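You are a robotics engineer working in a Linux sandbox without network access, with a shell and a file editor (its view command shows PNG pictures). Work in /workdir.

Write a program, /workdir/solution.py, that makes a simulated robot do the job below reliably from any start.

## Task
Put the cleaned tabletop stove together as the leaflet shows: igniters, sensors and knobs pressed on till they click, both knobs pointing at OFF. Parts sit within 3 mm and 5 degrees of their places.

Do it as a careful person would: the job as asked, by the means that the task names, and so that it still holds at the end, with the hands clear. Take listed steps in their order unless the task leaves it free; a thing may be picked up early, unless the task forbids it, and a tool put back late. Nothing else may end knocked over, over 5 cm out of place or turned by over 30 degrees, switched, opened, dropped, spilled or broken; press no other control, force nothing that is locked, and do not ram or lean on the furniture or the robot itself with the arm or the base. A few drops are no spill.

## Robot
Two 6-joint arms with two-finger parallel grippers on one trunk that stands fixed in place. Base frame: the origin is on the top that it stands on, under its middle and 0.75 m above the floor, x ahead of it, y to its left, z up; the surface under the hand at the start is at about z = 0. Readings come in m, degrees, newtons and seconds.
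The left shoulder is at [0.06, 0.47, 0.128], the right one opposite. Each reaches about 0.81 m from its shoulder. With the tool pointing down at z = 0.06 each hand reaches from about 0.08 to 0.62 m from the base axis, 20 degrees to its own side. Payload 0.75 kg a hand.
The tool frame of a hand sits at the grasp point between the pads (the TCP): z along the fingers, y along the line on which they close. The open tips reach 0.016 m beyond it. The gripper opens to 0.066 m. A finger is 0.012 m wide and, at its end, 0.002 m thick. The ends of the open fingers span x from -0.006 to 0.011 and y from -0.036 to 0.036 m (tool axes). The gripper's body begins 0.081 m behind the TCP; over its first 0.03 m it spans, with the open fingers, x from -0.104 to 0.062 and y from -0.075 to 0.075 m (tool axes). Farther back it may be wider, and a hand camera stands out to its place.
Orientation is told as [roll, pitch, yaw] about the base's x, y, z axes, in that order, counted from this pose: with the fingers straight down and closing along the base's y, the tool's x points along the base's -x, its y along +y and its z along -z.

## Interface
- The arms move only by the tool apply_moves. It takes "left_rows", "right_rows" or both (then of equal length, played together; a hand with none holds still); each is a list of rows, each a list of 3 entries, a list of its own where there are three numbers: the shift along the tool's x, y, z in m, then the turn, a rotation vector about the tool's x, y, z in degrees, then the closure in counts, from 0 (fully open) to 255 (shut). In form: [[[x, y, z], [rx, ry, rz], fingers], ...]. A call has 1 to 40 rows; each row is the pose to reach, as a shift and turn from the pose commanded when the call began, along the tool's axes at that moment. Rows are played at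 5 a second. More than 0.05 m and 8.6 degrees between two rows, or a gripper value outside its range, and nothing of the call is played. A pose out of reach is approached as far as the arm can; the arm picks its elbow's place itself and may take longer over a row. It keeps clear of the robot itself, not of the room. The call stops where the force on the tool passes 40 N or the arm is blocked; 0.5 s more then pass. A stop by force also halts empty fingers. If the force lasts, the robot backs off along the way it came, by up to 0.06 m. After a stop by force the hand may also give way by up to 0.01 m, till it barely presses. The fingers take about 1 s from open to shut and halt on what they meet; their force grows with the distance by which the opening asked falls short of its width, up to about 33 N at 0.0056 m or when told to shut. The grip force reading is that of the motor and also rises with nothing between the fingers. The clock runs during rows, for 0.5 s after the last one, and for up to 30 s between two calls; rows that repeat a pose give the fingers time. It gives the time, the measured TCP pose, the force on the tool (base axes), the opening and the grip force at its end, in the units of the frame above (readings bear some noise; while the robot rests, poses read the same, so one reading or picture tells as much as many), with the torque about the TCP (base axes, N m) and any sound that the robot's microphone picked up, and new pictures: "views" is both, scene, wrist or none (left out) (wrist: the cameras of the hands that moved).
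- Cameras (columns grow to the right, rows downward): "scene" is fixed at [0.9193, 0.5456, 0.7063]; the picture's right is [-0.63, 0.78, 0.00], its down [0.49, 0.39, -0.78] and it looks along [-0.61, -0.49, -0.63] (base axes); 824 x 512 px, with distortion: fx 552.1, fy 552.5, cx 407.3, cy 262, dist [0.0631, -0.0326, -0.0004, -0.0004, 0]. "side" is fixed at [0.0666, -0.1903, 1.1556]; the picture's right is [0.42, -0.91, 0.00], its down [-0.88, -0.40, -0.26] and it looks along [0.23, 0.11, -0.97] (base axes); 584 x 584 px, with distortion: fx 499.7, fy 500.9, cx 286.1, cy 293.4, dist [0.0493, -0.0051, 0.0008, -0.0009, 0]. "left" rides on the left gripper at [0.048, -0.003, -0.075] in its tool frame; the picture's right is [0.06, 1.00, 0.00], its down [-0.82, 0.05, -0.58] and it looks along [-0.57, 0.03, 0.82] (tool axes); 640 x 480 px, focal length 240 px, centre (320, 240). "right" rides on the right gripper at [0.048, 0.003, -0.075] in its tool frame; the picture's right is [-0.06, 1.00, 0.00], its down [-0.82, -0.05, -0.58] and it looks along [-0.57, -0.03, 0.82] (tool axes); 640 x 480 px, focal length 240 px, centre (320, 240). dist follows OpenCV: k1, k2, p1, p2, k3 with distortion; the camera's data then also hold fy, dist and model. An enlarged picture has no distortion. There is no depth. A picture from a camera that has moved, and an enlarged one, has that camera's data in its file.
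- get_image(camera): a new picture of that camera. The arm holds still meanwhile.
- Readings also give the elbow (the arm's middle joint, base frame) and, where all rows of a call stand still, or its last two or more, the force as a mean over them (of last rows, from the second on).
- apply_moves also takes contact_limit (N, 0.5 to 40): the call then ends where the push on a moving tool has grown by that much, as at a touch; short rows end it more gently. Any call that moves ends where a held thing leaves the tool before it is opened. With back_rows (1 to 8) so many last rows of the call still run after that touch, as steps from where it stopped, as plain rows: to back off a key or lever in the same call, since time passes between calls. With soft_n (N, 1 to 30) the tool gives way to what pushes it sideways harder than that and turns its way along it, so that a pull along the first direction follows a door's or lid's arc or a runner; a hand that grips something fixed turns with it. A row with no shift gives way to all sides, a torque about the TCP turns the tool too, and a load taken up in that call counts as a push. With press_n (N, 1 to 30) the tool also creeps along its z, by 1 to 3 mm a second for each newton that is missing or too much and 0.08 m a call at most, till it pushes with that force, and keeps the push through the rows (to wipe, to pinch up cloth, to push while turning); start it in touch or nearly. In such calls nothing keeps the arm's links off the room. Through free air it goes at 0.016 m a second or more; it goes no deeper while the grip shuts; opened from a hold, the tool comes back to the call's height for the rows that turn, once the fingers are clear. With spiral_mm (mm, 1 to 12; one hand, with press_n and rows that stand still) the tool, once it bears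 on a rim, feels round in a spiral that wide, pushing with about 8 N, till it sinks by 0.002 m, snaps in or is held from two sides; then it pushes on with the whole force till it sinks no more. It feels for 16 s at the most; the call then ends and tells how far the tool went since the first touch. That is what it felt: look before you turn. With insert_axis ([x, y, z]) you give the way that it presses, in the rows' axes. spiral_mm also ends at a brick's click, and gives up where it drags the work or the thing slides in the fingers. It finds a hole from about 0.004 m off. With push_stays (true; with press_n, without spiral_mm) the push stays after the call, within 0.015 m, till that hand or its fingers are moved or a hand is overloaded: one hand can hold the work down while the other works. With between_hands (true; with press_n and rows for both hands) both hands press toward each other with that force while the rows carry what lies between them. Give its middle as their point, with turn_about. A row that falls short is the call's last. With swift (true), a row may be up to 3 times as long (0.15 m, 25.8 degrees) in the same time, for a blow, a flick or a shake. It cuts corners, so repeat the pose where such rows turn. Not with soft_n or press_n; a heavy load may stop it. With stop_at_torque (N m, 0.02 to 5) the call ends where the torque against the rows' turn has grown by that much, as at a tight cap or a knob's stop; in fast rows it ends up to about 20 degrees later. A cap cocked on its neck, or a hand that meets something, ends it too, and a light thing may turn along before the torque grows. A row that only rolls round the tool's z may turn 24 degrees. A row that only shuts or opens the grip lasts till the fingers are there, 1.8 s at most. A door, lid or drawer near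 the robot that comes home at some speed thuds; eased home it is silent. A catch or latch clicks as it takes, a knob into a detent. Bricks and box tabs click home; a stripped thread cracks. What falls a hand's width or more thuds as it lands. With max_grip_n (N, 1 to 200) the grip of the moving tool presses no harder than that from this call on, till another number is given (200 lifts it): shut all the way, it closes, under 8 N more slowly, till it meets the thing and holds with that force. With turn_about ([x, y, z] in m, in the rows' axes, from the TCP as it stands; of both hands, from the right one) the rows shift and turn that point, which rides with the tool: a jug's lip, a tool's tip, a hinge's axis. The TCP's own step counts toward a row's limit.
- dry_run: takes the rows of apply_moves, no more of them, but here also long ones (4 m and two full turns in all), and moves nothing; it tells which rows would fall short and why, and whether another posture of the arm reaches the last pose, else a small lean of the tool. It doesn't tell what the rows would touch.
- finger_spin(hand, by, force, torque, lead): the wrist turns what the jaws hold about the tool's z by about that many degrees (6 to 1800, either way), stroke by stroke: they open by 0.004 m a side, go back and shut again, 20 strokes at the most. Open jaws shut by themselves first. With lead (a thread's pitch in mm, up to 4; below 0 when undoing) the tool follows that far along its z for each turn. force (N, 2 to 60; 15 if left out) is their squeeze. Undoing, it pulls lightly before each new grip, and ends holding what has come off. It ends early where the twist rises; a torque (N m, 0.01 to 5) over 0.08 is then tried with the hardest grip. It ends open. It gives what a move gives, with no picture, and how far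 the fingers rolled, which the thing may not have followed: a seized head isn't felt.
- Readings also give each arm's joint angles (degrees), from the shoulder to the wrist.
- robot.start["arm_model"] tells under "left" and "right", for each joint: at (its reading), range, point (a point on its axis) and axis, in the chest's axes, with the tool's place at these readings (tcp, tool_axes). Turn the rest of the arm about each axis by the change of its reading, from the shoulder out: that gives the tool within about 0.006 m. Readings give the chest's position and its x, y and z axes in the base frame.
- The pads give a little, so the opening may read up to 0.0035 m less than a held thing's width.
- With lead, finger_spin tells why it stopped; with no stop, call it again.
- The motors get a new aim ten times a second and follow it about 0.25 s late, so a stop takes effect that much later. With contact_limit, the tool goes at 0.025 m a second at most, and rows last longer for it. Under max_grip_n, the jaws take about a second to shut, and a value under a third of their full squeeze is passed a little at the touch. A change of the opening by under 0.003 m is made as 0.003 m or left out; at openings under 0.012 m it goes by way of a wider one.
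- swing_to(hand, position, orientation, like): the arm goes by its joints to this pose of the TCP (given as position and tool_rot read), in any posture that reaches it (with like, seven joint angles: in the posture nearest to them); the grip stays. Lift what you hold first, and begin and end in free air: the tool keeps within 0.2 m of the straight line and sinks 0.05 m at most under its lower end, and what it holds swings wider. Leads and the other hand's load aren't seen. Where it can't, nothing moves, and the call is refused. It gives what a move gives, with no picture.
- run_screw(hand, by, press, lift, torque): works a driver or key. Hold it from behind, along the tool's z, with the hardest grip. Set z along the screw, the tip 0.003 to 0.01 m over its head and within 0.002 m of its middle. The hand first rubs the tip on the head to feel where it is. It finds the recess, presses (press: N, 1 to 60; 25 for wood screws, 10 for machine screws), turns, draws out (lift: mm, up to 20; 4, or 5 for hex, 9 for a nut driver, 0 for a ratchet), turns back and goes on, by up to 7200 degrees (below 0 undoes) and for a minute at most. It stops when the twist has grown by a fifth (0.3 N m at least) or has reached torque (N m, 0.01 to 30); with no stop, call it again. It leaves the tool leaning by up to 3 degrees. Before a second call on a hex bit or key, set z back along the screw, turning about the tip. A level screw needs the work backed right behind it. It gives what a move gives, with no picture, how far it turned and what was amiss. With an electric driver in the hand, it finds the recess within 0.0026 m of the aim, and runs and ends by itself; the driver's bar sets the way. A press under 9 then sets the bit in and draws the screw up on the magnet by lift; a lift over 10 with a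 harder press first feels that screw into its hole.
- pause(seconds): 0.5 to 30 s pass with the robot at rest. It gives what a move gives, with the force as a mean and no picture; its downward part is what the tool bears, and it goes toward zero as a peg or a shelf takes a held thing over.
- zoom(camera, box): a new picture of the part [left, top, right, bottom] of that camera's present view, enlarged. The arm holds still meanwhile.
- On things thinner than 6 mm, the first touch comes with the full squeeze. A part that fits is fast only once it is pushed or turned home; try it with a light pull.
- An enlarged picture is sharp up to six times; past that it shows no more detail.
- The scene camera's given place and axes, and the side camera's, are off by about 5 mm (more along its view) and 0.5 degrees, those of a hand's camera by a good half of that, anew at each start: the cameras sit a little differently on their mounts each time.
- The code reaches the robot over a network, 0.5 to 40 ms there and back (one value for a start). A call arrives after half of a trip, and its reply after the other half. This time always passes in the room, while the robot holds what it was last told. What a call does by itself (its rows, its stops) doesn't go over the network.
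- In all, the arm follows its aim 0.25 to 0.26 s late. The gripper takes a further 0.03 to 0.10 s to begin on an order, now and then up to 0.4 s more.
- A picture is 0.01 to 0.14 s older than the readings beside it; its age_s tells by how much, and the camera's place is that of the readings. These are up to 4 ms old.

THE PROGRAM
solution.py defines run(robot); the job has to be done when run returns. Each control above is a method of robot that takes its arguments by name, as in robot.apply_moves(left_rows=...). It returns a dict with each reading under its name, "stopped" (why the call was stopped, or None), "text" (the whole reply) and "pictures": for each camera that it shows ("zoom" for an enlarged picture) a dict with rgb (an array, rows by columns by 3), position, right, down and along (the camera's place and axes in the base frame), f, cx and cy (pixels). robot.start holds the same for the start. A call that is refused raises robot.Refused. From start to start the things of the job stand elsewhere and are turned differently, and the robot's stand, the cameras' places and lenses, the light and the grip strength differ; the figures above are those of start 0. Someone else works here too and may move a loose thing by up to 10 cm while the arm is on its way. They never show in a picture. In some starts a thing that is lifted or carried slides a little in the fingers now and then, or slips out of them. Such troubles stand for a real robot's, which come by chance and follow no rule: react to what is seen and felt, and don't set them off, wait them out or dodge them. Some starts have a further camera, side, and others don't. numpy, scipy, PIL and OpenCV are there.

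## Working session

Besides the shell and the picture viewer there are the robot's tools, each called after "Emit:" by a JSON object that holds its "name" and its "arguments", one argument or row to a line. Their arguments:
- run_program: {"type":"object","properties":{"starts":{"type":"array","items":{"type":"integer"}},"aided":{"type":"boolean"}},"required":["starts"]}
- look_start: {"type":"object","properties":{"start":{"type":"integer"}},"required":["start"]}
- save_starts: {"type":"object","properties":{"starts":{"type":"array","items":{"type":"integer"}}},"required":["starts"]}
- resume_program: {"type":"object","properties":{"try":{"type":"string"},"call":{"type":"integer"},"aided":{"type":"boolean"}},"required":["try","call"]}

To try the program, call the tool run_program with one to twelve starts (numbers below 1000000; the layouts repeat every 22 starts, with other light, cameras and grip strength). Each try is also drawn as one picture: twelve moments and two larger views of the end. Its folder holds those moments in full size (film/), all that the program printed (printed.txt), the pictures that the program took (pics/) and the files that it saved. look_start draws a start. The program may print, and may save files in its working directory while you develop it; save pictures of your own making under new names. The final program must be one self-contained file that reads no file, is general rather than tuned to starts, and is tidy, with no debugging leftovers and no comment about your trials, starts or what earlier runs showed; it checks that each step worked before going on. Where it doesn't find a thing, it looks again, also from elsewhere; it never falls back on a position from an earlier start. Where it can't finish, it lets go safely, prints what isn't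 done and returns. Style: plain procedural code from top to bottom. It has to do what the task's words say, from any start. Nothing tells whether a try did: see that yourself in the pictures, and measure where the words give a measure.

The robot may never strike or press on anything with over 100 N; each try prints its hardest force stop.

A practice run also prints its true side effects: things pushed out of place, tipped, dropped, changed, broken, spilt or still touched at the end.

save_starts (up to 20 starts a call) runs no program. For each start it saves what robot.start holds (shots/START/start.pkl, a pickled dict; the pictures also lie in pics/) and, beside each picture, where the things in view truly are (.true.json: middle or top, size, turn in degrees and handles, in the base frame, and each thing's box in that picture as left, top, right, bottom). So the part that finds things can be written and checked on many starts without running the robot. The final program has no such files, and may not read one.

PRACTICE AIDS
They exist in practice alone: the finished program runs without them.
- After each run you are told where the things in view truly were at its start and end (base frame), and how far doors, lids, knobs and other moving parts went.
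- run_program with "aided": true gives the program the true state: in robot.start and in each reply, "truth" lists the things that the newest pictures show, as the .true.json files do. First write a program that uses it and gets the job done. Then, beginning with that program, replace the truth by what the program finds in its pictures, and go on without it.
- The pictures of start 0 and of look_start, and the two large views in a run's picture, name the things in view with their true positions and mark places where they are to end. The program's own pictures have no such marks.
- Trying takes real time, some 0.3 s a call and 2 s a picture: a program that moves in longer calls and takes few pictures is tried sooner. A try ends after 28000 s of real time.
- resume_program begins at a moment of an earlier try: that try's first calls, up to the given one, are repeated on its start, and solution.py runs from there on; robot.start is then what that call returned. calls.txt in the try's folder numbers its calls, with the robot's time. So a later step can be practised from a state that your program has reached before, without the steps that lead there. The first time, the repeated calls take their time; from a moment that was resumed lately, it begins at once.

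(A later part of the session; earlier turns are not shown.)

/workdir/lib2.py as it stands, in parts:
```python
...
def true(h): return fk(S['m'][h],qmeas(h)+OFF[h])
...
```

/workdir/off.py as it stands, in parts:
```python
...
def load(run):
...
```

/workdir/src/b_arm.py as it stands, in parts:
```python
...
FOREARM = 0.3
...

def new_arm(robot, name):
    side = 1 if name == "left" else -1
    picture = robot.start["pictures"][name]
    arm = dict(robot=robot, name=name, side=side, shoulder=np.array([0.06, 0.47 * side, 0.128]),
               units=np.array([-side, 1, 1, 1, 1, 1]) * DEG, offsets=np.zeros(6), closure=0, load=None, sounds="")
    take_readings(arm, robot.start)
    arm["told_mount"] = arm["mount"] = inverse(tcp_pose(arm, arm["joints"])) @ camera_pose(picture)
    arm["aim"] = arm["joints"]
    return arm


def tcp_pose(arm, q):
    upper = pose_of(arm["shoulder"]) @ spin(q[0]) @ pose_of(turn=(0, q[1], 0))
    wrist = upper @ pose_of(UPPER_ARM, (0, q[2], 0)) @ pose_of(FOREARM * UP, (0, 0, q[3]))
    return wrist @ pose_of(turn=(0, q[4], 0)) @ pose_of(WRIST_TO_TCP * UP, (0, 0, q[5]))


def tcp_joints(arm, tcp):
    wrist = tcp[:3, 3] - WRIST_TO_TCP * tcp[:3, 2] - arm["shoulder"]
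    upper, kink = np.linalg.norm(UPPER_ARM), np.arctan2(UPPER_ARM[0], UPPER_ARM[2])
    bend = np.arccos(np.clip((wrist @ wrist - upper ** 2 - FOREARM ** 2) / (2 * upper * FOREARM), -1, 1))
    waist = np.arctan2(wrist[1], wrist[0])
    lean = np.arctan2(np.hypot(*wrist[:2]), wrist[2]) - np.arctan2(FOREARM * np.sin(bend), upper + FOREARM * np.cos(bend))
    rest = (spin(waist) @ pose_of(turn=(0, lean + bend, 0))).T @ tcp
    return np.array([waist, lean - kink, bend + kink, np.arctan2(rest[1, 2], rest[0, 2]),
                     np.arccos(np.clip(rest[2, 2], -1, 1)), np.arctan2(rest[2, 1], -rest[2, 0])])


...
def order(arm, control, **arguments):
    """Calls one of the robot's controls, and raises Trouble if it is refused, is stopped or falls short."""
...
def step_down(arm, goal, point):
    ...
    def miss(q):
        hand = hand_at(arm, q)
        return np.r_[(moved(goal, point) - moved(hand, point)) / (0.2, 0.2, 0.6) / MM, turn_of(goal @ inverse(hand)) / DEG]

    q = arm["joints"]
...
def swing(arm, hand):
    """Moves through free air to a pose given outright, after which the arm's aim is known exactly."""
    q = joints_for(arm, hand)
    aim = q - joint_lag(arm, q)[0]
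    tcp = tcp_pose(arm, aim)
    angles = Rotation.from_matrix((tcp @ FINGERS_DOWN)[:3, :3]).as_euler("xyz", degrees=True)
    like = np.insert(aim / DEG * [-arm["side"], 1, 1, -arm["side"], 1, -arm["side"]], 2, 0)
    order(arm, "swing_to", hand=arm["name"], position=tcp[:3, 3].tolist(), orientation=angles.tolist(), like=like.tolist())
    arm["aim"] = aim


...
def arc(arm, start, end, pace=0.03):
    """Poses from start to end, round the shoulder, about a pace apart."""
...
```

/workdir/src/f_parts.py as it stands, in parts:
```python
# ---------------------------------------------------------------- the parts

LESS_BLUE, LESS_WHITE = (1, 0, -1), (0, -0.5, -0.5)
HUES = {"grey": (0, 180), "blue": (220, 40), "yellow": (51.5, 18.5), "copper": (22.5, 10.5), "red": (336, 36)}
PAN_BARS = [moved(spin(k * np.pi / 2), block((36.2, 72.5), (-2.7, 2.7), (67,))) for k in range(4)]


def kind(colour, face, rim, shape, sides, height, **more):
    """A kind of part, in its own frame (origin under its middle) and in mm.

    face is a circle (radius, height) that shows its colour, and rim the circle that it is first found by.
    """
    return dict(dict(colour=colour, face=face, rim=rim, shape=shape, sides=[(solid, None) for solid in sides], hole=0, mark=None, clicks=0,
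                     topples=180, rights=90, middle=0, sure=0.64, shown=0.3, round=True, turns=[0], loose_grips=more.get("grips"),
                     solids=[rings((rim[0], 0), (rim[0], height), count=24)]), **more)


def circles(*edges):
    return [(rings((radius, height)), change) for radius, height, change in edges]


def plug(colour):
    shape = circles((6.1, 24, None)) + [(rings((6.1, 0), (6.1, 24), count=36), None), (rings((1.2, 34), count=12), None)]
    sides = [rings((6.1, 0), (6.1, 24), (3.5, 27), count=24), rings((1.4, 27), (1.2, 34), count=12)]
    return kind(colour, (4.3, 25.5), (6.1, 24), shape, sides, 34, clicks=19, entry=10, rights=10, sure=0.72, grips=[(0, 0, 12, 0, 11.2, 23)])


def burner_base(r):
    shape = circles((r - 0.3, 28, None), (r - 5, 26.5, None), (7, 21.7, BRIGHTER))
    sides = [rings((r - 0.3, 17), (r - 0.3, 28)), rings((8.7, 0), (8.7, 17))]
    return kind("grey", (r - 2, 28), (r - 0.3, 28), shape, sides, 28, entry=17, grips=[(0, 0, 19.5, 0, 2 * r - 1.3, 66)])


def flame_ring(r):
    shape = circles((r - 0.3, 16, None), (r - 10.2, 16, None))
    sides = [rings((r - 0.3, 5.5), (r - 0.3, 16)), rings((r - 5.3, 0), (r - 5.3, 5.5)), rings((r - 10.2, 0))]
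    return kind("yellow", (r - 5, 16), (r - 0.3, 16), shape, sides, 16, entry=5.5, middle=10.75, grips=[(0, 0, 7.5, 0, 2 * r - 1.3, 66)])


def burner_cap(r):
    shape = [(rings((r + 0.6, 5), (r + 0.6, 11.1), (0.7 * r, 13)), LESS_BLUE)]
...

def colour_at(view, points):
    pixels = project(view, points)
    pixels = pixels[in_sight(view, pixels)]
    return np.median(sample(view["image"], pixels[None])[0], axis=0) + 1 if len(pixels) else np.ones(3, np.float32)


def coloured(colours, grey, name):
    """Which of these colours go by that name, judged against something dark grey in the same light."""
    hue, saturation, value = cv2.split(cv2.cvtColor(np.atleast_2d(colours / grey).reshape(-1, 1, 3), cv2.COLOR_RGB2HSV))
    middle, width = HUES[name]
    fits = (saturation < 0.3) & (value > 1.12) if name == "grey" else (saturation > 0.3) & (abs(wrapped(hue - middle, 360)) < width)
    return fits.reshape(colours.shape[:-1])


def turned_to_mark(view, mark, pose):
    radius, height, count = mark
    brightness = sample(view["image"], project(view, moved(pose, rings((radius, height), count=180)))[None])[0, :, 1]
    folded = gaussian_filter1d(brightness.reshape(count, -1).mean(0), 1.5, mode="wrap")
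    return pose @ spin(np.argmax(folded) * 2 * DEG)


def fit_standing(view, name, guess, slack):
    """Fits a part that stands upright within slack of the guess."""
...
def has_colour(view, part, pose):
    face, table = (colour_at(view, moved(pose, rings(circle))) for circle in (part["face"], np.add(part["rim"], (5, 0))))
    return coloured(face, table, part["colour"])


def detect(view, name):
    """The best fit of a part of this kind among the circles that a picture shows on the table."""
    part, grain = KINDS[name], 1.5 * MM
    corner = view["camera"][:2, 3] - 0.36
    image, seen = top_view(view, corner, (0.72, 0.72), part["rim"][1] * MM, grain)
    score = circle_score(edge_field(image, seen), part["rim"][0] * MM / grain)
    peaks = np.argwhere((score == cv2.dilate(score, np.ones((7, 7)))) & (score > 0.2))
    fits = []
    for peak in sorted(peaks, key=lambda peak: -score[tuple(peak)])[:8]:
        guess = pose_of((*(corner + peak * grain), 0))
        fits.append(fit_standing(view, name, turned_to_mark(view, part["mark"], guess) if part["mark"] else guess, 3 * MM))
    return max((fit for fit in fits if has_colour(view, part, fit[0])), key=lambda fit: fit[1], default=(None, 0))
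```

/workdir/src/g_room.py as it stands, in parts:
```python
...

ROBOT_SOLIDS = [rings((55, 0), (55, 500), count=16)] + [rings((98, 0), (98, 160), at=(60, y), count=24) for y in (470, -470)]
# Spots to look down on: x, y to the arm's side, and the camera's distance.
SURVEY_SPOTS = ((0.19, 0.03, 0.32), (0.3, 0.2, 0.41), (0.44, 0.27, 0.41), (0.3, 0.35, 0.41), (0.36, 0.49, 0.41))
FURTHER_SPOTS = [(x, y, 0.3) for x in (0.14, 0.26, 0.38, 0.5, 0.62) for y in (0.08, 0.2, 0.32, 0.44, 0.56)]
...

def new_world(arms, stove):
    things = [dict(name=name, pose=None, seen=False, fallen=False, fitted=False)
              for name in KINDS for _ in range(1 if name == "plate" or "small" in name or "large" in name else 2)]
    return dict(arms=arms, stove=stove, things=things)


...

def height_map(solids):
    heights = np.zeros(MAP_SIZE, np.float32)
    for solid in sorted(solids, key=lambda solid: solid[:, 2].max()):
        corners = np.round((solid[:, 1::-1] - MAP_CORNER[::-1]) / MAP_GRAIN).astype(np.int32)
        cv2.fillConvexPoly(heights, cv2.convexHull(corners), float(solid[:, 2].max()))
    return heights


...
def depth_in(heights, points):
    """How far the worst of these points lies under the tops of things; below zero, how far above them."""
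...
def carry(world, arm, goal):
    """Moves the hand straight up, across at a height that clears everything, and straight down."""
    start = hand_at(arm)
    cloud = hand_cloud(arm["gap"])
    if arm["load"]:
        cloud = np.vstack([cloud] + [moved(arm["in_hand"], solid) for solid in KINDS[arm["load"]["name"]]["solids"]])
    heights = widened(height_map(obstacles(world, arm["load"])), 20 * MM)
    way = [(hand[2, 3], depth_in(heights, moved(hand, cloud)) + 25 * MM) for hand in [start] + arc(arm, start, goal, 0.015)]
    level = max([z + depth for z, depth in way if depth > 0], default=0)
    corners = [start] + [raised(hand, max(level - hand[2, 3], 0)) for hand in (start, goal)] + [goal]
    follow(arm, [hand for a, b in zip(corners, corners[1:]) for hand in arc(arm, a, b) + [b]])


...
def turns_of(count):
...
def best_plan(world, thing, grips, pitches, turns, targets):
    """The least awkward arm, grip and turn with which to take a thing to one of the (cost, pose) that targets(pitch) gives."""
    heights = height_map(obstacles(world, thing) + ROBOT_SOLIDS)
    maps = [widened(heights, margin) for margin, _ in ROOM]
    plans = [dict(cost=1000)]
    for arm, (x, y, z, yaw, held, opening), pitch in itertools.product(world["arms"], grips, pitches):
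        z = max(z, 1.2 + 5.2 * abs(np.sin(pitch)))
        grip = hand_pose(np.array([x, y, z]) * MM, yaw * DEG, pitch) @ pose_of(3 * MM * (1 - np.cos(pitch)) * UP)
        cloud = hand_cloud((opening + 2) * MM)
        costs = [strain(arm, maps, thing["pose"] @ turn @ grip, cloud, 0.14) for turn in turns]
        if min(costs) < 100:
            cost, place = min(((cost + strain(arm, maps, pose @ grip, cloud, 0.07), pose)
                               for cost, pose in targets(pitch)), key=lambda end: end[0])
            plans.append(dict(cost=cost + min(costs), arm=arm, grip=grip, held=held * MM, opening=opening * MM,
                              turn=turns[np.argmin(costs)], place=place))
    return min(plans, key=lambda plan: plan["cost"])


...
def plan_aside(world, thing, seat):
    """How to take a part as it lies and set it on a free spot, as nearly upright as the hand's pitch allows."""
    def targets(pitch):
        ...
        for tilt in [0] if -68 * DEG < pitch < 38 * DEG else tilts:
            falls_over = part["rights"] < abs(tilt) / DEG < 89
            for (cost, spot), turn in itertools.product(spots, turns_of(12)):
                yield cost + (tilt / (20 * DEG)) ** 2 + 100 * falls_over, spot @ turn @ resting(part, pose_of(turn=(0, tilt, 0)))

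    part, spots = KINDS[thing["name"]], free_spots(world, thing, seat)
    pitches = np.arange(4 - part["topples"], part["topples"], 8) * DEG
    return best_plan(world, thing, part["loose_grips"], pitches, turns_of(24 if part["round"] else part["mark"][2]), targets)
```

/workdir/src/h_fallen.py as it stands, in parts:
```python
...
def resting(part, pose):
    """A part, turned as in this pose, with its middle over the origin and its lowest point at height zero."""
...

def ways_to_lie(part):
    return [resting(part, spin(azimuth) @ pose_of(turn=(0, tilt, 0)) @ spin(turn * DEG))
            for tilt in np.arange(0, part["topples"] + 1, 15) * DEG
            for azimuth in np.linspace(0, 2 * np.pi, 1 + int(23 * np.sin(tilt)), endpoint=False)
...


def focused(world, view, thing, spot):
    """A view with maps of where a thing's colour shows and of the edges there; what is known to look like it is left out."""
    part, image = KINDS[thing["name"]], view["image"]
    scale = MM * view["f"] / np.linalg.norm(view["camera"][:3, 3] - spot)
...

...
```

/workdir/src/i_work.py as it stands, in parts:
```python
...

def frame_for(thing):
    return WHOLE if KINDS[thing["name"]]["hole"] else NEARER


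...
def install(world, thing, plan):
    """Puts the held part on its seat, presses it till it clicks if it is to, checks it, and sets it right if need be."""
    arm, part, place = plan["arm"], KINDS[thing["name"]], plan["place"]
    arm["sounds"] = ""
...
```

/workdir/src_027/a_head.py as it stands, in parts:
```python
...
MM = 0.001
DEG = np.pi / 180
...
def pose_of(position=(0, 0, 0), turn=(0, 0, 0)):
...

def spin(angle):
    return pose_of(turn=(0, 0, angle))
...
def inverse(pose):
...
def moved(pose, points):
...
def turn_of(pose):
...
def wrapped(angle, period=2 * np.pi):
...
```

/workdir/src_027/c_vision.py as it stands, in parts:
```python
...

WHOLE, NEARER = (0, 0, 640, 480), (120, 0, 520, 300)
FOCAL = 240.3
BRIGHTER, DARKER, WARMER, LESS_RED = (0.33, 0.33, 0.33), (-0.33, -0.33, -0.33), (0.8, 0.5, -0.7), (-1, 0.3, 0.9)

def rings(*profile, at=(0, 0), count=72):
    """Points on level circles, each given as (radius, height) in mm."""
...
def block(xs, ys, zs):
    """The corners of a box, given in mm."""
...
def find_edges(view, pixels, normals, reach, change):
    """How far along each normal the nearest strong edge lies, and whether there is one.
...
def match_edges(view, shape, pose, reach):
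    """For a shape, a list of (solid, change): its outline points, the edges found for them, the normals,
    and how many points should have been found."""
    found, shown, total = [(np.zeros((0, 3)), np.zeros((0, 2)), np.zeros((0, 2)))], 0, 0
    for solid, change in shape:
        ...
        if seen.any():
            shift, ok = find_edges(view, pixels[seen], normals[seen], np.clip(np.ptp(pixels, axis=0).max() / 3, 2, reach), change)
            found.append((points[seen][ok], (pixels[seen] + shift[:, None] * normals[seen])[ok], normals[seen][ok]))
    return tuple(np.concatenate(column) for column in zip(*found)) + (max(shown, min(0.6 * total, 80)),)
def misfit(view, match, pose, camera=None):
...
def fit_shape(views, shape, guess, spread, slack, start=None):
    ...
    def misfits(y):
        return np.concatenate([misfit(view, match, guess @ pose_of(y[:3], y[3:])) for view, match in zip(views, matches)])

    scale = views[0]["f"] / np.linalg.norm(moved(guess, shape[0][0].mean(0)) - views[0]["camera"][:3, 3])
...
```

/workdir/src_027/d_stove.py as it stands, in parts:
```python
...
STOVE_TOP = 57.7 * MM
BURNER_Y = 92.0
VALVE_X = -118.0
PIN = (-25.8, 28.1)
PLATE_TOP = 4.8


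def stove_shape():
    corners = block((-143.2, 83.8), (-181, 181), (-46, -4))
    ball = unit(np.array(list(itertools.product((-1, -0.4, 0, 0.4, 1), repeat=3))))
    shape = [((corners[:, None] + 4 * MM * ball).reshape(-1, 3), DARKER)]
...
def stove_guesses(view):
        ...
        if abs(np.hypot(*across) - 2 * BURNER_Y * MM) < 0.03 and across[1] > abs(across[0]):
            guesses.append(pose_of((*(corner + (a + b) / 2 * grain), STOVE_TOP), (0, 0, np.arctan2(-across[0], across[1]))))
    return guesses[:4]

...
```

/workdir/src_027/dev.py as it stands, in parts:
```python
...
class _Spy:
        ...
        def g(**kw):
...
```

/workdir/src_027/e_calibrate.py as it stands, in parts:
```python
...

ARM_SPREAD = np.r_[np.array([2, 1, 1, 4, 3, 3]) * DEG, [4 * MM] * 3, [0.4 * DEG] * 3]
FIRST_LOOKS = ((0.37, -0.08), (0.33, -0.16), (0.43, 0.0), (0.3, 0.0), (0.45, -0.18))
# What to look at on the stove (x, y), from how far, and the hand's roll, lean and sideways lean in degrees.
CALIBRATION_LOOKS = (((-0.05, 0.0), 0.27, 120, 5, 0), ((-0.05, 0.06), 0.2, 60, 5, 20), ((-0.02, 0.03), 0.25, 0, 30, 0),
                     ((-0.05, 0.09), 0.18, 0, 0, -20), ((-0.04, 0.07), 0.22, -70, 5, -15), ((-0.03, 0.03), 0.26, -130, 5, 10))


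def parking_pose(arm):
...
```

```bash
cd /workdir; cp solution.py tmp/before_tidy.py; cp -r src src_029; python3 - <<'E'
def sub(p,*pairs):
    s=open('src/'+p).read()
    for a,b in pairs:
        assert s.count(a)==1,(p,a,s.count(a))
        s=s.replace(a,b)
    open('src/'+p,'w').write(s)

s=open('src/f_parts.py').read()
rest=s[s.index('def colour_at'):]
head='''# ---------------------------------------------------------------- the parts

LESS_BLUE, LESS_WHITE = (1, 0, -1), (0, -0.5, -0.5)
HUES = {"grey": (0, 180), "blue": (220, 40), "yellow": (51.5, 18.5), "copper": (22.5, 10.5), "red": (336, 36)}
USUAL = dict(
    grips=[],  # each is x, y, z of the fingers' ends, the hand's yaw, the gap when held and the gap to come with
    entry=0,  # the height over its seat at which it first meets what guides it
    clicks=0,  # if it clicks: by how much to raise the grip for the fingers to bear on its shoulder
    hole=0,  # the radius of the hole in a wide ring
    mark=None,  # what tells its turn: radius and height of the circle on which bright features lie, and their number
    round=True,  # whether its outline is the same all round
    turns=[0],  # the turns about its axis in which to look for it when it has fallen
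    topples=180,  # the largest tilt in which to look for it
    rights=90,  # the largest tilt from which it falls back on its foot
    middle=0,  # the height of its body's middle, if only its foot tells which side is up
    sure=0.64,  # the share of its outline that must be found to recognise it on the table
    shown=0.3,  # the share that must be found when it is in the hand
)


def kind(colour, face, rim, height, shape, sides, **more):
    """A kind of part, in its own frame (origin under its middle), in mm and degrees.

    face is a circle (radius, height) that shows its colour, and rim the circle that it is first found by.
    shape holds the outlines that it shows from above, and sides the solids that show from elsewhere, its body first.
    """
    part = dict(USUAL, colour=colour, face=face, rim=rim, shape=shape, sides=[(solid, None) for solid in sides],
                solids=[rings((rim[0], 0), (rim[0], height), count=24)], loose_grips=more.get("grips"))
    return dict(part, **more)


def circles(*edges):
    """Outlines from level circles, each given as radius, height and the change of colour across it, if known."""
    return [(rings((radius, height)), change) for radius, height, change in edges]


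def plug(colour):
    shape = circles((6.1, 24, None))
    shape += [(rings((6.1, 0), (6.1, 24), count=36), None), (rings((1.2, 34), count=12), None)]
    sides = [rings((6.1, 0), (6.1, 24), (3.5, 27), count=24), rings((1.4, 27), (1.2, 34), count=12)]
    return kind(colour, (4.3, 25.5), (6.1, 24), 34, shape, sides,
                grips=[(0, 0, 12, 0, 11.2, 23)], entry=10, clicks=19, rights=10, sure=0.72)


def drip_ring():
    shape = circles((65.1, 15, None), (62.5, 15, None), (46.7, 3, None))
    sides = [rings((64, 0), (65.1, 15)), rings((46.7, 0))]
    return kind("grey", (52, 3), (65.1, 15), 15, shape, sides,
                grips=[(0, y, 6.5, 0, 2.2, 15) for y in (-63.7, 63.7)], entry=4.8, hole=46.7, topples=60, sure=0.72)


def burner_base(r):
    shape = circles((r - 0.3, 28, None), (r - 5, 26.5, None), (7, 21.7, BRIGHTER))
    sides = [rings((r - 0.3, 17), (r - 0.3, 28)), rings((8.7, 0), (8.7, 17))]
    return kind("grey", (r - 2, 28), (r - 0.3, 28), 28, shape, sides,
                grips=[(0, 0, 19.5, 0, 2 * r - 1.3, 66)], entry=17)


def flame_ring(r):
    shape = circles((r - 0.3, 16, None), (r - 10.2, 16, None))
    sides = [rings((r - 0.3, 5.5), (r - 0.3, 16)), rings((r - 5.3, 0), (r - 5.3, 5.5)), rings((r - 10.2, 0))]
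    return kind("yellow", (r - 5, 16), (r - 0.3, 16), 16, shape, sides,
                grips=[(0, 0, 7.5, 0, 2 * r - 1.3, 66)], entry=5.5, middle=10.75)


def burner_cap(r):
    body, foot = rings((r + 0.6, 5), (r + 0.6, 11.1), (0.7 * r, 13)), rings((r - 11.5, 0), (r - 11.5, 5))
    return kind("blue", (r / 2, 13), (r + 0.6, 9), 14, [(body, LESS_BLUE)], [body, foot],
                grips=[(0, 0, 4, 0, 2 * r - 0.9, 66)], entry=5, middle=8)


def pan_support():
    bars = [moved(spin(k * np.pi / 2), block((36.2, 72.5), (-2.7, 2.7), (67,))) for k in range(4)]
    shape = circles((72.8, 10.2, None), (66.8, 10.2, None)) + [(bar, None) for bar in bars]
    solids = [rings((73, 0), (73, 10), count=24)] + [np.vstack([bar, bar * [1, 1, 0]]) for bar in bars]
    return kind("grey", (70, 10.2), (72.8, 10.2), 67, shape, [rings((72.8, 0), (72.8, 10.2))], solids=solids,
                grips=[(48, 0, 54, 0, 5.4, 24)], entry=15, hole=66.8, mark=(50, 67, 4), round=False,
                turns=range(0, 90, 15), topples=60, shown=0.55)


def bezel():
    return kind("grey", (15, 8), (21, 8), 8, circles((21, 8, None), (8.5, 8, None)), [rings((21, 0), (21, 8))],
                grips=[(0, 0, 2, 0, 40.7, 55)], entry=8, topples=90)


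def knob():
    skirt = rings((18, 0), (18, 11.7))
    shape = [(skirt, LESS_RED), (block((1.9, 15.6), (-1.7, 1.7), (25,)), LESS_WHITE)]
    return kind("red", (13, 12), (18, 11), 25, shape, [skirt, block((-16, 16), (-4.5, 4.5), (11.7, 25))],
                grips=[(0, 0, 15.5, yaw, 8.6, 22) for yaw in (0, 180)], loose_grips=[(0, 0, 4, 0, 35.5, 50)],
                entry=12, clicks=1.5, mark=(9, 25, 1), turns=range(0, 180, 45))


# Large things come first, so that the small ones are not looked for on them. The plate is only in the way.
KINDS = {
    "plate": kind("grey", (92, 18), (100, 20), 26, circles((100, 20, DARKER)), []),
    "pan support": pan_support(), "drip ring": drip_ring(),
    "large burner cap": burner_cap(28), "small burner cap": burner_cap(22),
    "large flame ring": flame_ring(28), "small flame ring": flame_ring(22),
    "large burner base": burner_base(28), "small burner base": burner_base(22),
    "knob": knob(), "bezel": bezel(), "flame sensor": plug("copper"), "igniter": plug("grey"),
}


'''
open('src/f_parts.py','w').write(head+rest)
sub('f_parts.py',
 ('''    fits = (saturation < 0.3) & (value > 1.12) if name == "grey" else (saturation > 0.3) & (abs(wrapped(hue - middle, 360)) < width)
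''','''    if name == "grey":
        fits = (saturation < 0.3) & (value > 1.12)
    else:
        fits = (saturation > 0.3) & (abs(wrapped(hue - middle, 360)) < width)
'''),
 ('''    hue, saturation, value = cv2.split(cv2.cvtColor(np.atleast_2d(colours / grey).reshape(-1, 1, 3), cv2.COLOR_RGB2HSV))
    middle, width = HUES[name]
    if name == "grey":
        fits = (saturation < 0.3) & (value > 1.12)
    else:
''','''    hue, saturation, value = cv2.split(cv2.cvtColor((colours / grey).reshape(-1, 1, 3), cv2.COLOR_RGB2HSV))
    if name == "grey":
        fits = (saturation < 0.3) & (value > 1.12)
    else:
        middle, width = HUES[name]
'''),
 ('HUES = {"grey": (0, 180), "blue": (220, 40), "yellow": (51.5, 18.5), "copper": (22.5, 10.5), "red": (336, 36)}',
  'HUES = {"blue": (220, 40), "yellow": (51.5, 18.5), "copper": (22.5, 10.5), "red": (336, 36)}  # middle and half width'),
 ('''def turned_to_mark(view, mark, pose):
''','''def turned_to_mark(view, mark, pose):
    """The pose, turned about its axis to where the picture is brightest on the mark's circle."""
'''),
 ('''    face, table = (colour_at(view, moved(pose, rings(circle))) for circle in (part["face"], np.add(part["rim"], (5, 0))))
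''','''    face = colour_at(view, moved(pose, rings(part["face"])))
    table = colour_at(view, moved(pose, rings(np.add(part["rim"], (5, 0)))))
'''),
 ('''        fits.append(fit_standing(view, name, turned_to_mark(view, part["mark"], guess) if part["mark"] else guess, 3 * MM))
''','''        if part["mark"]:
            guess = turned_to_mark(view, part["mark"], guess)
        fits.append(fit_standing(view, name, guess, 3 * MM))
'''))
sub('a_head.py',('''def spin(angle):''','''def spin(angle):'''))
sub('b_arm.py',
 ('''    lean = np.arctan2(np.hypot(*wrist[:2]), wrist[2]) - np.arctan2(FOREARM * np.sin(bend), upper + FOREARM * np.cos(bend))
''','''    lean = np.arctan2(np.hypot(*wrist[:2]), wrist[2])
    lean -= np.arctan2(FOREARM * np.sin(bend), upper + FOREARM * np.cos(bend))
'''),
 ('''        return np.r_[(moved(goal, point) - moved(hand, point)) / (0.2, 0.2, 0.6) / MM, turn_of(goal @ inverse(hand)) / DEG]
''','''        shift = moved(goal, point) - moved(hand, point)
        return np.r_[shift / (0.2, 0.2, 0.6) / MM, turn_of(goal @ inverse(hand)) / DEG]
'''),
 ('''    order(arm, "swing_to", hand=arm["name"], position=tcp[:3, 3].tolist(), orientation=angles.tolist(), like=like.tolist())
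''','''    order(arm, "swing_to", hand=arm["name"], position=tcp[:3, 3].tolist(), orientation=angles.tolist(),
          like=like.tolist())
'''),
 ('''def tcp_pose(arm, q):
''','''def tcp_pose(arm, q):
    """The pose of the TCP at these joint angles, as the robot itself reckons it."""
'''),
 ('''def tcp_joints(arm, tcp):
''','''def tcp_joints(arm, tcp):
    """The joint angles that the robot takes for a pose of the TCP."""
'''),
 ('''def new_arm(robot, name):
''','''def new_arm(robot, name):
    """An arm's state: its readings, its last aim, its calibration (offsets and mount) and what it holds."""
'''))
sub('c_vision.py',
 ('''            shift, ok = find_edges(view, pixels[seen], normals[seen], np.clip(np.ptp(pixels, axis=0).max() / 3, 2, reach), change)
''','''            within = np.clip(np.ptp(pixels, axis=0).max() / 3, 2, reach)
            shift, ok = find_edges(view, pixels[seen], normals[seen], within, change)
'''),
 ('''        return np.concatenate([misfit(view, match, guess @ pose_of(y[:3], y[3:])) for view, match in zip(views, matches)])
''','''        pose = guess @ pose_of(y[:3], y[3:])
        return np.concatenate([misfit(view, match, pose) for view, match in zip(views, matches)])
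'''),
 ('''WHOLE, NEARER = (0, 0, 640, 480), (120, 0, 520, 300)
FOCAL = 240.3
''','''WHOLE, NEARER = (0, 0, 640, 480), (120, 0, 520, 300)  # a hand camera's picture, and the part ahead of the fingers
FOCAL = 240.3
# How the colour changes outward across an edge, as weights for red, green and blue.
'''),
 ('''    """For a shape, a list of (solid, change): its outline points, the edges found for them, the normals,
    and how many points should have been found."""
''','''    """Looks for the edges of a shape, which is a list of (solid, change).

    Returns its outline points, the edges found for them, the normals, and how many points should have been found.
    """
'''))
sub('d_stove.py',
 ('''            guesses.append(pose_of((*(corner + (a + b) / 2 * grain), STOVE_TOP), (0, 0, np.arctan2(-across[0], across[1]))))
''','''            middle = corner + (a + b) / 2 * grain
            guesses.append(pose_of((*middle, STOVE_TOP)) @ spin(np.arctan2(-across[0], across[1])))
'''),
 ('''BURNER_Y = 92.0
VALVE_X = -118.0
PIN = (-25.8, 28.1)
PLATE_TOP = 4.8
''','''# In mm: the burners, the valves, an igniter's socket from its burner, and the top of the plate under a burner.
BURNER_Y, VALVE_X, PIN, PLATE_TOP = 92.0, -118.0, (-25.8, 28.1), 4.8
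'''),
 ('''def stove_shape():
''','''def stove_shape():
    """The outlines of the bare stove: its body, and for each burner the plate, two sockets, the jet and the valve."""
'''))
sub('e_calibrate.py',
 ('''CALIBRATION_LOOKS = (((-0.05, 0.0), 0.27, 120, 5, 0), ((-0.05, 0.06), 0.2, 60, 5, 20), ((-0.02, 0.03), 0.25, 0, 30, 0),
                     ((-0.05, 0.09), 0.18, 0, 0, -20), ((-0.04, 0.07), 0.22, -70, 5, -15), ((-0.03, 0.03), 0.26, -130, 5, 10))
''','''CALIBRATION_LOOKS = (((-0.05, 0.0), 0.27, 120, 5, 0), ((-0.05, 0.06), 0.2, 60, 5, 20),
                     ((-0.02, 0.03), 0.25, 0, 30, 0), ((-0.05, 0.09), 0.18, 0, 0, -20),
                     ((-0.04, 0.07), 0.22, -70, 5, -15), ((-0.03, 0.03), 0.26, -130, 5, 10))
'''),
 ('''ARM_SPREAD = np''','''# How far off the joints' readings, the camera's place and the camera's axes may be.
ARM_SPREAD = np'''),
 ('''FIRST_LOOKS = (''','''# The spots ahead of the robot at which to look for the stove, in turn.
FIRST_LOOKS = ('''))
sub('g_room.py',
 ('''ROBOT_SOLIDS = [rings((55, 0), (55, 500), count=16)] + [rings((98, 0), (98, 160), at=(60, y), count=24) for y in (470, -470)]
''','''ROBOT_SOLIDS = [rings((55, 0), (55, 500), count=16)]
ROBOT_SOLIDS += [rings((98, 0), (98, 160), at=(60, y), count=24) for y in (470, -470)]
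'''),
 ('''def new_world(arms, stove):
''','''def new_world(arms, stove):
    """What is known of the table. A thing is seen while its pose is trusted, and fallen if it may not stand upright."""
'''),
 ('''    way = [(hand[2, 3], depth_in(heights, moved(hand, cloud)) + 25 * MM) for hand in [start] + arc(arm, start, goal, 0.015)]
''','''    way = [(hand[2, 3], depth_in(heights, moved(hand, cloud)) + 25 * MM)
           for hand in [start] + arc(arm, start, goal, 0.015)]
'''),
 ('''    """The least awkward arm, grip and turn with which to take a thing to one of the (cost, pose) that targets(pitch) gives."""
''','''    """The least awkward arm, grip and turn for taking a thing to one of the (cost, pose) that targets(pitch) gives."""
'''),
 ('''                               for cost, pose in targets(pitch)), key=lambda end: end[0])
''','''                               for cost, pose in targets(pitch)), key=lambda end: end[0], default=(1000, None))
'''),
 ('''            for (cost, spot), turn in itertools.product(spots, turns_of(12)):
                yield cost + (tilt / (20 * DEG)) ** 2 + 100 * falls_over, spot @ turn @ resting(part, pose_of(turn=(0, tilt, 0)))
''','''            lie = resting(part, pose_of(turn=(0, tilt, 0)))
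            for (cost, spot), turn in itertools.product(spots, turns_of(12)):
                yield cost + (tilt / (20 * DEG)) ** 2 + 100 * falls_over, spot @ turn @ lie
'''),
 ('''    return best_plan(world, thing, part["loose_grips"], pitches, turns_of(24 if part["round"] else part["mark"][2]), targets)
''','''    turns = turns_of(24 if part["round"] else part["mark"][2])
    return best_plan(world, thing, part["loose_grips"], pitches, turns, targets)
'''),
 ('''def height_map(solids):
''','''def height_map(solids):
    """How high these solids reach over each spot of the table."""
'''))
sub('h_fallen.py',
 ('''    """A view with maps of where a thing's colour shows and of the edges there; what is known to look like it is left out."""
''','''    """A view with maps of where a thing's colour shows and of the edges there, but for what is known to be like it."""
'''),
 ('''def ways_to_lie(part):
''','''def ways_to_lie(part):
    """The tilts and turns in which a part may have come to rest."""
'''))
sub('i_work.py',
 ('''    """Puts the held part on its seat, presses it till it clicks if it is to, checks it, and sets it right if need be."""
''','''    """Puts the held part on its seat, presses it if it is to click, checks it, and sets it right if need be."""
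'''),
 ('''def frame_for(thing):
''','''def frame_for(thing):
    """The part of the picture that shows a thing in or under the fingers."""
'''))
E
./mk.sh final; awk 'length>120{print FNR": "$0}' solution.py; python3 - <<'E'
import importlib.util,numpy as np,ast,re
def ld(p):
    s=importlib.util.spec_from_file_location('m',p); m=importlib.util.module_from_spec(s); s.loader.exec_module(m); return m
a,b=ld('/workdir/tmp/before_tidy.py'),ld('/workdir/solution.py')
def same(x,y):
    if isinstance(x,np.ndarray): return np.allclose(x,y)
    if isinstance(x,(list,tuple,range)): return len(x)==len(y) and all(same(p,q) for p,q in zip(x,y))
    return x==y
print(list(a.KINDS)==list(b.KINDS))
for k in a.KINDS:
    for f in a.KINDS[k]:
        if not same(a.KINDS[k][f],b.KINDS[k][f]): print('DIFF',k,f)
src=open('/workdir/solution.py').read(); t=ast.parse(src)
names=[n.name for n in t.body if isinstance(n,ast.FunctionDef)]+[x.id for n in t.body if isinstance(n,ast.Assign) for tg in n.targets for x in ast.walk(tg) if isinstance(x,ast.Name)]
print('unused',[n for n in names if len(re.findall(r'\b'+n+r'\b',src))<2])
for f in t.body:
    if isinstance(f,ast.FunctionDef):
        st={x.id for x in ast.walk(f) if isinstance(x,ast.Name) and isinstance(x.ctx,ast.Store)}|{x.arg for x in ast.walk(f) if isinstance(x,ast.arg)}
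        ldd={x.id for x in ast.walk(f) if isinstance(x,ast.Name) and isinstance(x.ctx,ast.Load)}
        if st-ldd-{'_'}: print('unused local',f.name,st-ldd-{'_'})
        import builtins
        und=ldd-st-set(dir(b))-set(dir(builtins))-{g.name for g in ast.walk(f) if isinstance(g,ast.FunctionDef)}-{h.name for h in ast.walk(f) if isinstance(h,ast.ExceptHandler)}
        if und: print('undefined',f.name,und)
        sh=st&set(names)
        if sh: print('shadows',f.name,sh)
print(re.findall(r'\n{4,}',src))
E
```

```text
True
unused ['run']
unused local plan_fitting {'pitch'}
['\n\n\n\n\n', '\n\n\n\n\n', '\n\n\n\n\n', '\n\n\n\n\n']
```

```bash
cd /workdir; cat > mk.sh <<'E'
#!/bin/bash
# builds solution.py with the harness; "final" builds it without
cd /workdir/src
if [ "$1" = final ]; then for f in [a-z]_*.py; do grep -v '#dbg' $f; echo; echo; done | python3 -c "import sys,re;sys.stdout.write(re.sub(r'\n{4,}','\n\n\n',sys.stdin.read()).rstrip()+'\n')" > ../solution.py
else for f in [a-z]_*.py "$@" dev.py; do cat $f; echo; echo; done > ../solution.py; fi
python3 -m py_compile ../solution.py
E
./mk.sh final; python3 - <<'E'
import glob,json,collections
C=collections.Counter(); S=set()
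for f in glob.glob('/workdir/shots/*/pics/*.true.json')+glob.glob('/workdir/shots/*/*.true.json'):
    d=json.load(open(f)); d=d if isinstance(d,list) else d.get('things',d)
    S.add(f.split('/')[3])
    for t in d: C[t['name']]+=1
print(sorted(S,key=int)); print(C)
E
sed -n '/^# -* taking and fitting/,$p' solution.py
```

```text
['0', '1', '2', '3', '4', '5', '6', '7', '8', '9', '10', '11', '12', '13', '14', '15', '16', '17', '18', '19']
Counter({'drip ring': 160, 'pan support': 160, 'knob bezel': 160, 'igniter': 160, 'large burner base': 80, 'large flame ring': 80, 'large burner cap': 80, 'small burner base': 80, 'small flame ring': 80, 'small burner cap': 80, 'flame sensor': 80, 'stove knob': 80})
# ---------------------------------------------------------------- taking and fitting a part

# Offsets from its place at which a part is tried in turn.
SEARCH = [np.zeros(3)] * 2 + [r * MM * heading(k * np.pi / 3) for r in (1.5, 3) for k in (0, 3, 1, 4, 2, 5)]


def frame_for(thing):
    """The part of the picture that shows a thing in or under the fingers."""
    return WHOLE if KINDS[thing["name"]]["hole"] else NEARER


def distance_between(pose, other):
    """How far two poses are apart, counting a turn by what it does 20 mm from the middle."""
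    return np.abs(pose - other)[:3].dot([0.02, 0, 0, 1]).max()


def approach(world, thing, plan):
    """Brings the hand over a thing, with two looks on the way down; tells if all still stands as it was planned for."""
    arm = plan["arm"]
    planned = [(other, other["pose"]) for other in world["things"] if other["pose"] is not None]
    top = max(solid[:, 2].max() for solid in solids_of(thing))
    for clearance in (max(0.09 - top, 0.045), 0.018):
        hand = thing["pose"] @ plan["turn"] @ plan["grip"]
        hand = raised(hand, top + clearance - hand[2, 3])
        if clearance > 0.04:
            travel(world, arm, hand, plan["opening"])
        else:
            follow(arm, arc(arm, hand_at(arm), hand, 0.015))
        take_stock(world, look(arm, frame_for(thing)), thing)
        if not thing["seen"] or any(distance_between(other["pose"], pose) > 7 * MM for other, pose in planned):
            return False
    return True


def grasp(thing, plan, pose):
    """Lowers the hand on a thing at this pose, shuts the fingers and checks by their gap that they hold it.

    On a burner it grips higher, so as to leave the part beneath alone.
    """
    arm = plan["arm"]
    lower(arm, raised(pose @ plan["grip"], 3 * MM if pose[2, 3] > STOVE_TOP + 20 * MM else 0))
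    set_fingers(arm, 0)
    if abs(arm["gap"] - plan["held"]) > 1.6 * MM:
        mislay(thing, thing["pose"])
        raise Trouble("the grip missed it")
    arm["load"], arm["in_hand"], plan["source"] = thing, inverse(hand_at(arm)) @ pose, pose
    arm["in_hand"][1, 3] = inverse(plan["grip"])[1, 3]


def measure_load(arm):
    """Corrects where the held part lies in the hand; it may have slid along the fingers or turned between them.

    Returns the share of its outline that was found.
    """
    view = look(arm, frame_for(arm["load"]))
    shape = [(moved(arm["in_hand"], solid), change) for solid, change in KINDS[arm["load"]["name"]]["shape"]]
    spread = [1.2 * MM, 0.8 * MM, 0.6 * MM, 0.7 * DEG, 2 * DEG, 0.3 * DEG]
    best, slip, most = 0.45, np.eye(4), 0
    for x, y, z, turn in itertools.product((0, -2, 2), (0, -1.5, 1.5), (0, 1.5, 3, 5), (0, -6, 6)):
        guess = view["hand"] @ pose_of(np.array([x, y, z]) * MM, (0, turn * DEG, 0))
        pose, share = fit_shape([view], shape, guess, spread, 1.5 * MM)
        change = inverse(view["hand"]) @ pose
        merit = share - np.abs([change[0, 3] / MM, change[2, 3] / MM, turn_of(change)[1] / DEG]) @ (0.015, 0.03, 0.008)
        most = max(most, share)
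        if merit > best and share > 0.58:
            best, slip = merit, change
    arm["in_hand"] = slip @ arm["in_hand"]
    return most


def load_at(arm):
    return hand_at(arm) @ arm["in_hand"]


def sink(arm, place, entry):
    """Lowers the held part until it rests, steering it to a place while it is above the entry height.

    Returns how high above that place it then is.
    """
    point, home, free = arm["in_hand"][:3, 3], place @ inverse(arm["in_hand"]), arm["push"]
    for _ in range(24):
        height = (load_at(arm) - place)[2, 3]
        if height < 0.5 * MM:
            break
        if arm["push"] < free + 3.5:
            drop = 4 * MM if 5 * MM < height < entry - 3 * MM else 2.3 * MM
            step_down(arm, raised(home, height - drop) if height > entry else raised(hand_at(arm), -drop), point)
        else:
            play(arm, [arm["aim"] + lead_for(arm, point, 2.5)] * 2)
            if (load_at(arm) - place)[2, 3] > height - 0.6 * MM:
                break
    return (load_at(arm) - place)[2, 3]


def clicked(arm):
    return arm["sounds"].rfind("snap") > arm["sounds"].rfind("pop")


def press(arm):
    """Pushes down harder and harder, within what the arm allows, until there is a click."""
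    for _ in range(9):
        if clicked(arm) or arm["push"] > 29:
            break
        play(arm, [arm["aim"] + lead_for(arm, (0, 0, 0), 4)] * 2)


def let_go(arm, opening):
    """Stops pushing, opens the fingers and lifts them clear."""
    relax(arm)
    arm["load"] = None
    set_fingers(arm, opening)
    follow(arm, arc(arm, hand_at(arm), raised(hand_at(arm), 0.05), 0.012))


def put(world, plan, place, offsets):
    """Carries the held part to a place and lowers it there, trying these offsets in turn if it meets a rim."""
    arm, thing = plan["arm"], plan["arm"]["load"]
    part = KINDS[thing["name"]]
    entry = part["entry"] * MM
    for offset in offsets:
        target = pose_of(offset) @ place
        travel(world, arm, raised(target @ inverse(arm["in_hand"]), 0.062 if part["hole"] else entry + 0.028))
        if abs(arm["gap"] - plan["held"]) > 2.5 * MM or measure_load(arm) < part["shown"]:
            raise Trouble("it has shifted in the fingers")
        lower(arm, raised(target @ inverse(arm["in_hand"]), entry + 2.5 * MM), arm["in_hand"][:3, 3])
        if sink(arm, target, entry) < (5.5 if part["clicks"] else 2.6) * MM:
            return
    raise Trouble("it would not go in")


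def sits_right(arm, thing, place):
    """Looks whether a part sits at its place, from two heights if need be."""
    part = KINDS[thing["name"]]
    spread = [2 * MM, 2 * MM, 0.3 * MM, 0.3 * DEG, 0.3 * DEG, 4 * DEG if part["mark"] else 1e-6]
    for again in (False, True):
        if again:
            follow(arm, arc(arm, hand_at(arm), raised(hand_at(arm), 0.03)))
        view = look(arm, frame_for(thing))
        pose, share = fit_shape([view], part["shape"], place, spread, 4 * MM)
        off = inverse(place) @ pose
        thing.update(pose=pose if share > 0.5 else place, seen=share > 0.5, fallen=share <= 0.5)
        if share > 0.5 and np.hypot(*off[:2, 3]) < 2.4 * MM and abs(yaw_of(off)) < 3 * DEG:
            return True
    return False


def install(world, thing, plan):
    """Puts the held part on its seat, presses it if it is to click, checks it, and sets it right if need be."""
    arm, part, place = plan["arm"], KINDS[thing["name"]], plan["place"]
    arm["sounds"] = ""
    for attempt in range(4):
        if attempt and part["clicks"]:
            lower(arm, raised(place @ plan["grip"], part["clicks"] * MM))
            set_fingers(arm, 0)
        else:
            if attempt:
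                grasp(thing, plan, thing["pose"])
            put(world, plan, place, SEARCH)
        if part["clicks"]:
            press(arm)
        thing["pose"] = place
        let_go(arm, plan["opening"])
        right = sits_right(arm, thing, place)
        home = clicked(arm) if part["clicks"] else thing["seen"]
        if right and home or not thing["seen"]:
            break
    if not home:
        mislay(thing, thing["pose"])
        raise Trouble("it did not click" if part["clicks"] else "it does not sit right")
    if not right:
        print("The %s is on its seat, but was not seen to sit exactly right." % thing["name"])
    thing["fitted"] = True


def set_down(world, plan, place):
    """Puts the held part on the table, feeling for it since the part may hang lower than thought."""
    arm = plan["arm"]
    hand = place @ inverse(arm["in_hand"])
    travel(world, arm, raised(hand, 0.07))
    lower(arm, raised(hand, 0.04), arm["in_hand"][:3, 3])
    sink(arm, place, 0.035)
    mislay(arm["load"], load_at(arm))
    let_go(arm, plan["opening"])


def recover(world, plan):
    """Frees the hand after a trouble; what it still holds goes back on the table."""
    arm, thing = plan["arm"], plan["arm"]["load"]
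    if thing and arm["gap"] > plan["held"] / 2:
        try:
            follow(arm, arc(arm, hand_at(arm), raised(hand_at(arm), 0.05)))
            set_down(world, plan, plan["place" if thing["fallen"] else "source"])
        except Trouble as trouble:
            print("putting back the %s: %s" % (thing["name"], trouble))
    if arm["load"]:
        mislay(thing, load_at(arm))
    if arm["closure"] == 255:
        let_go(arm, plan["opening"])


# ---------------------------------------------------------------- the job

def seats(x, z, y=0):
    return [pose_of(np.array([x, side * BURNER_Y + y, z]) * MM) for side in (1, -1)]


def leaflet():
    """The leaflet's steps: the parts' names with their seats on the stove, the left burner's before the right's."""
    steps = [("flame sensor", seats(PIN[0], PLATE_TOP, -PIN[1])), ("igniter", seats(PIN[0], PLATE_TOP, PIN[1])),
             ("drip ring", seats(0, 0))]
    for name, z in (("burner base", 4.8), ("flame ring", 27.5), ("burner cap", 37.5)):
        steps += [(size + name, [seat]) for size, seat in zip(("large ", "small "), seats(0, z))]
    return steps + [("pan support", seats(0, 0)), ("bezel", seats(VALVE_X, 0)), ("knob", seats(VALVE_X, 8))]


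def fill_seat(world, name, seat):
    """Fits a part of this kind on a seat of the stove, trying again after troubles."""
    things = [thing for thing in world["things"] if thing["name"] == name and not thing["fitted"]]
    for _ in range(10):
        plan = None
        try:
            if not all(find(world, thing) for thing in things):
                break
            thing = max(things, key=lambda thing: thing["pose"][1, 3] + 10 * thing["pose"][2, 3])
            plan = plan_fitting(world, thing, world["stove"] @ seat)
            direct = plan["cost"] < 40 and not thing["fallen"]
            if not direct:
                plan = plan_aside(world, thing, world["stove"] @ seat)
            if plan["cost"] > 200:
                mislay(thing, thing["pose"])
                plan = None
                raise Trouble("there is no room to grip it")
            if not approach(world, thing, plan):
                continue
            grasp(thing, plan, thing["pose"] @ plan["turn"])
            if direct:
                return install(world, thing, plan)
            set_down(world, plan, plan["place"])
        except Trouble as trouble:
            print("%s: %s" % (name, trouble))
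            if plan:
                recover(world, plan)
    raise Trouble("the %s could not be fitted" % name)


def run(robot):
    arms = [new_arm(robot, name) for name in ("left", "right")]
    steps = [(name, seat) for name, places in leaflet() for seat in places]
    world = None
    try:
        for arm in arms:
            swing(arm, parking_pose(arm))
        world = new_world(arms, calibrate(arms))
        survey(world, survey_spots(world, SURVEY_SPOTS), world["things"])
        while steps:
            fill_seat(world, *steps[0])
            steps.pop(0)
        print("The stove is put together.")
    except Trouble as trouble:
        print("Stopped: %s. Not fitted: %s." % (trouble, ", ".join(name for name, _ in steps)))
    for arm in arms if world else []:
        try:
            carry(world, arm, parking_pose(arm))
        except Trouble as trouble:
            print("parking the %s arm: %s" % (arm["name"], trouble))
```

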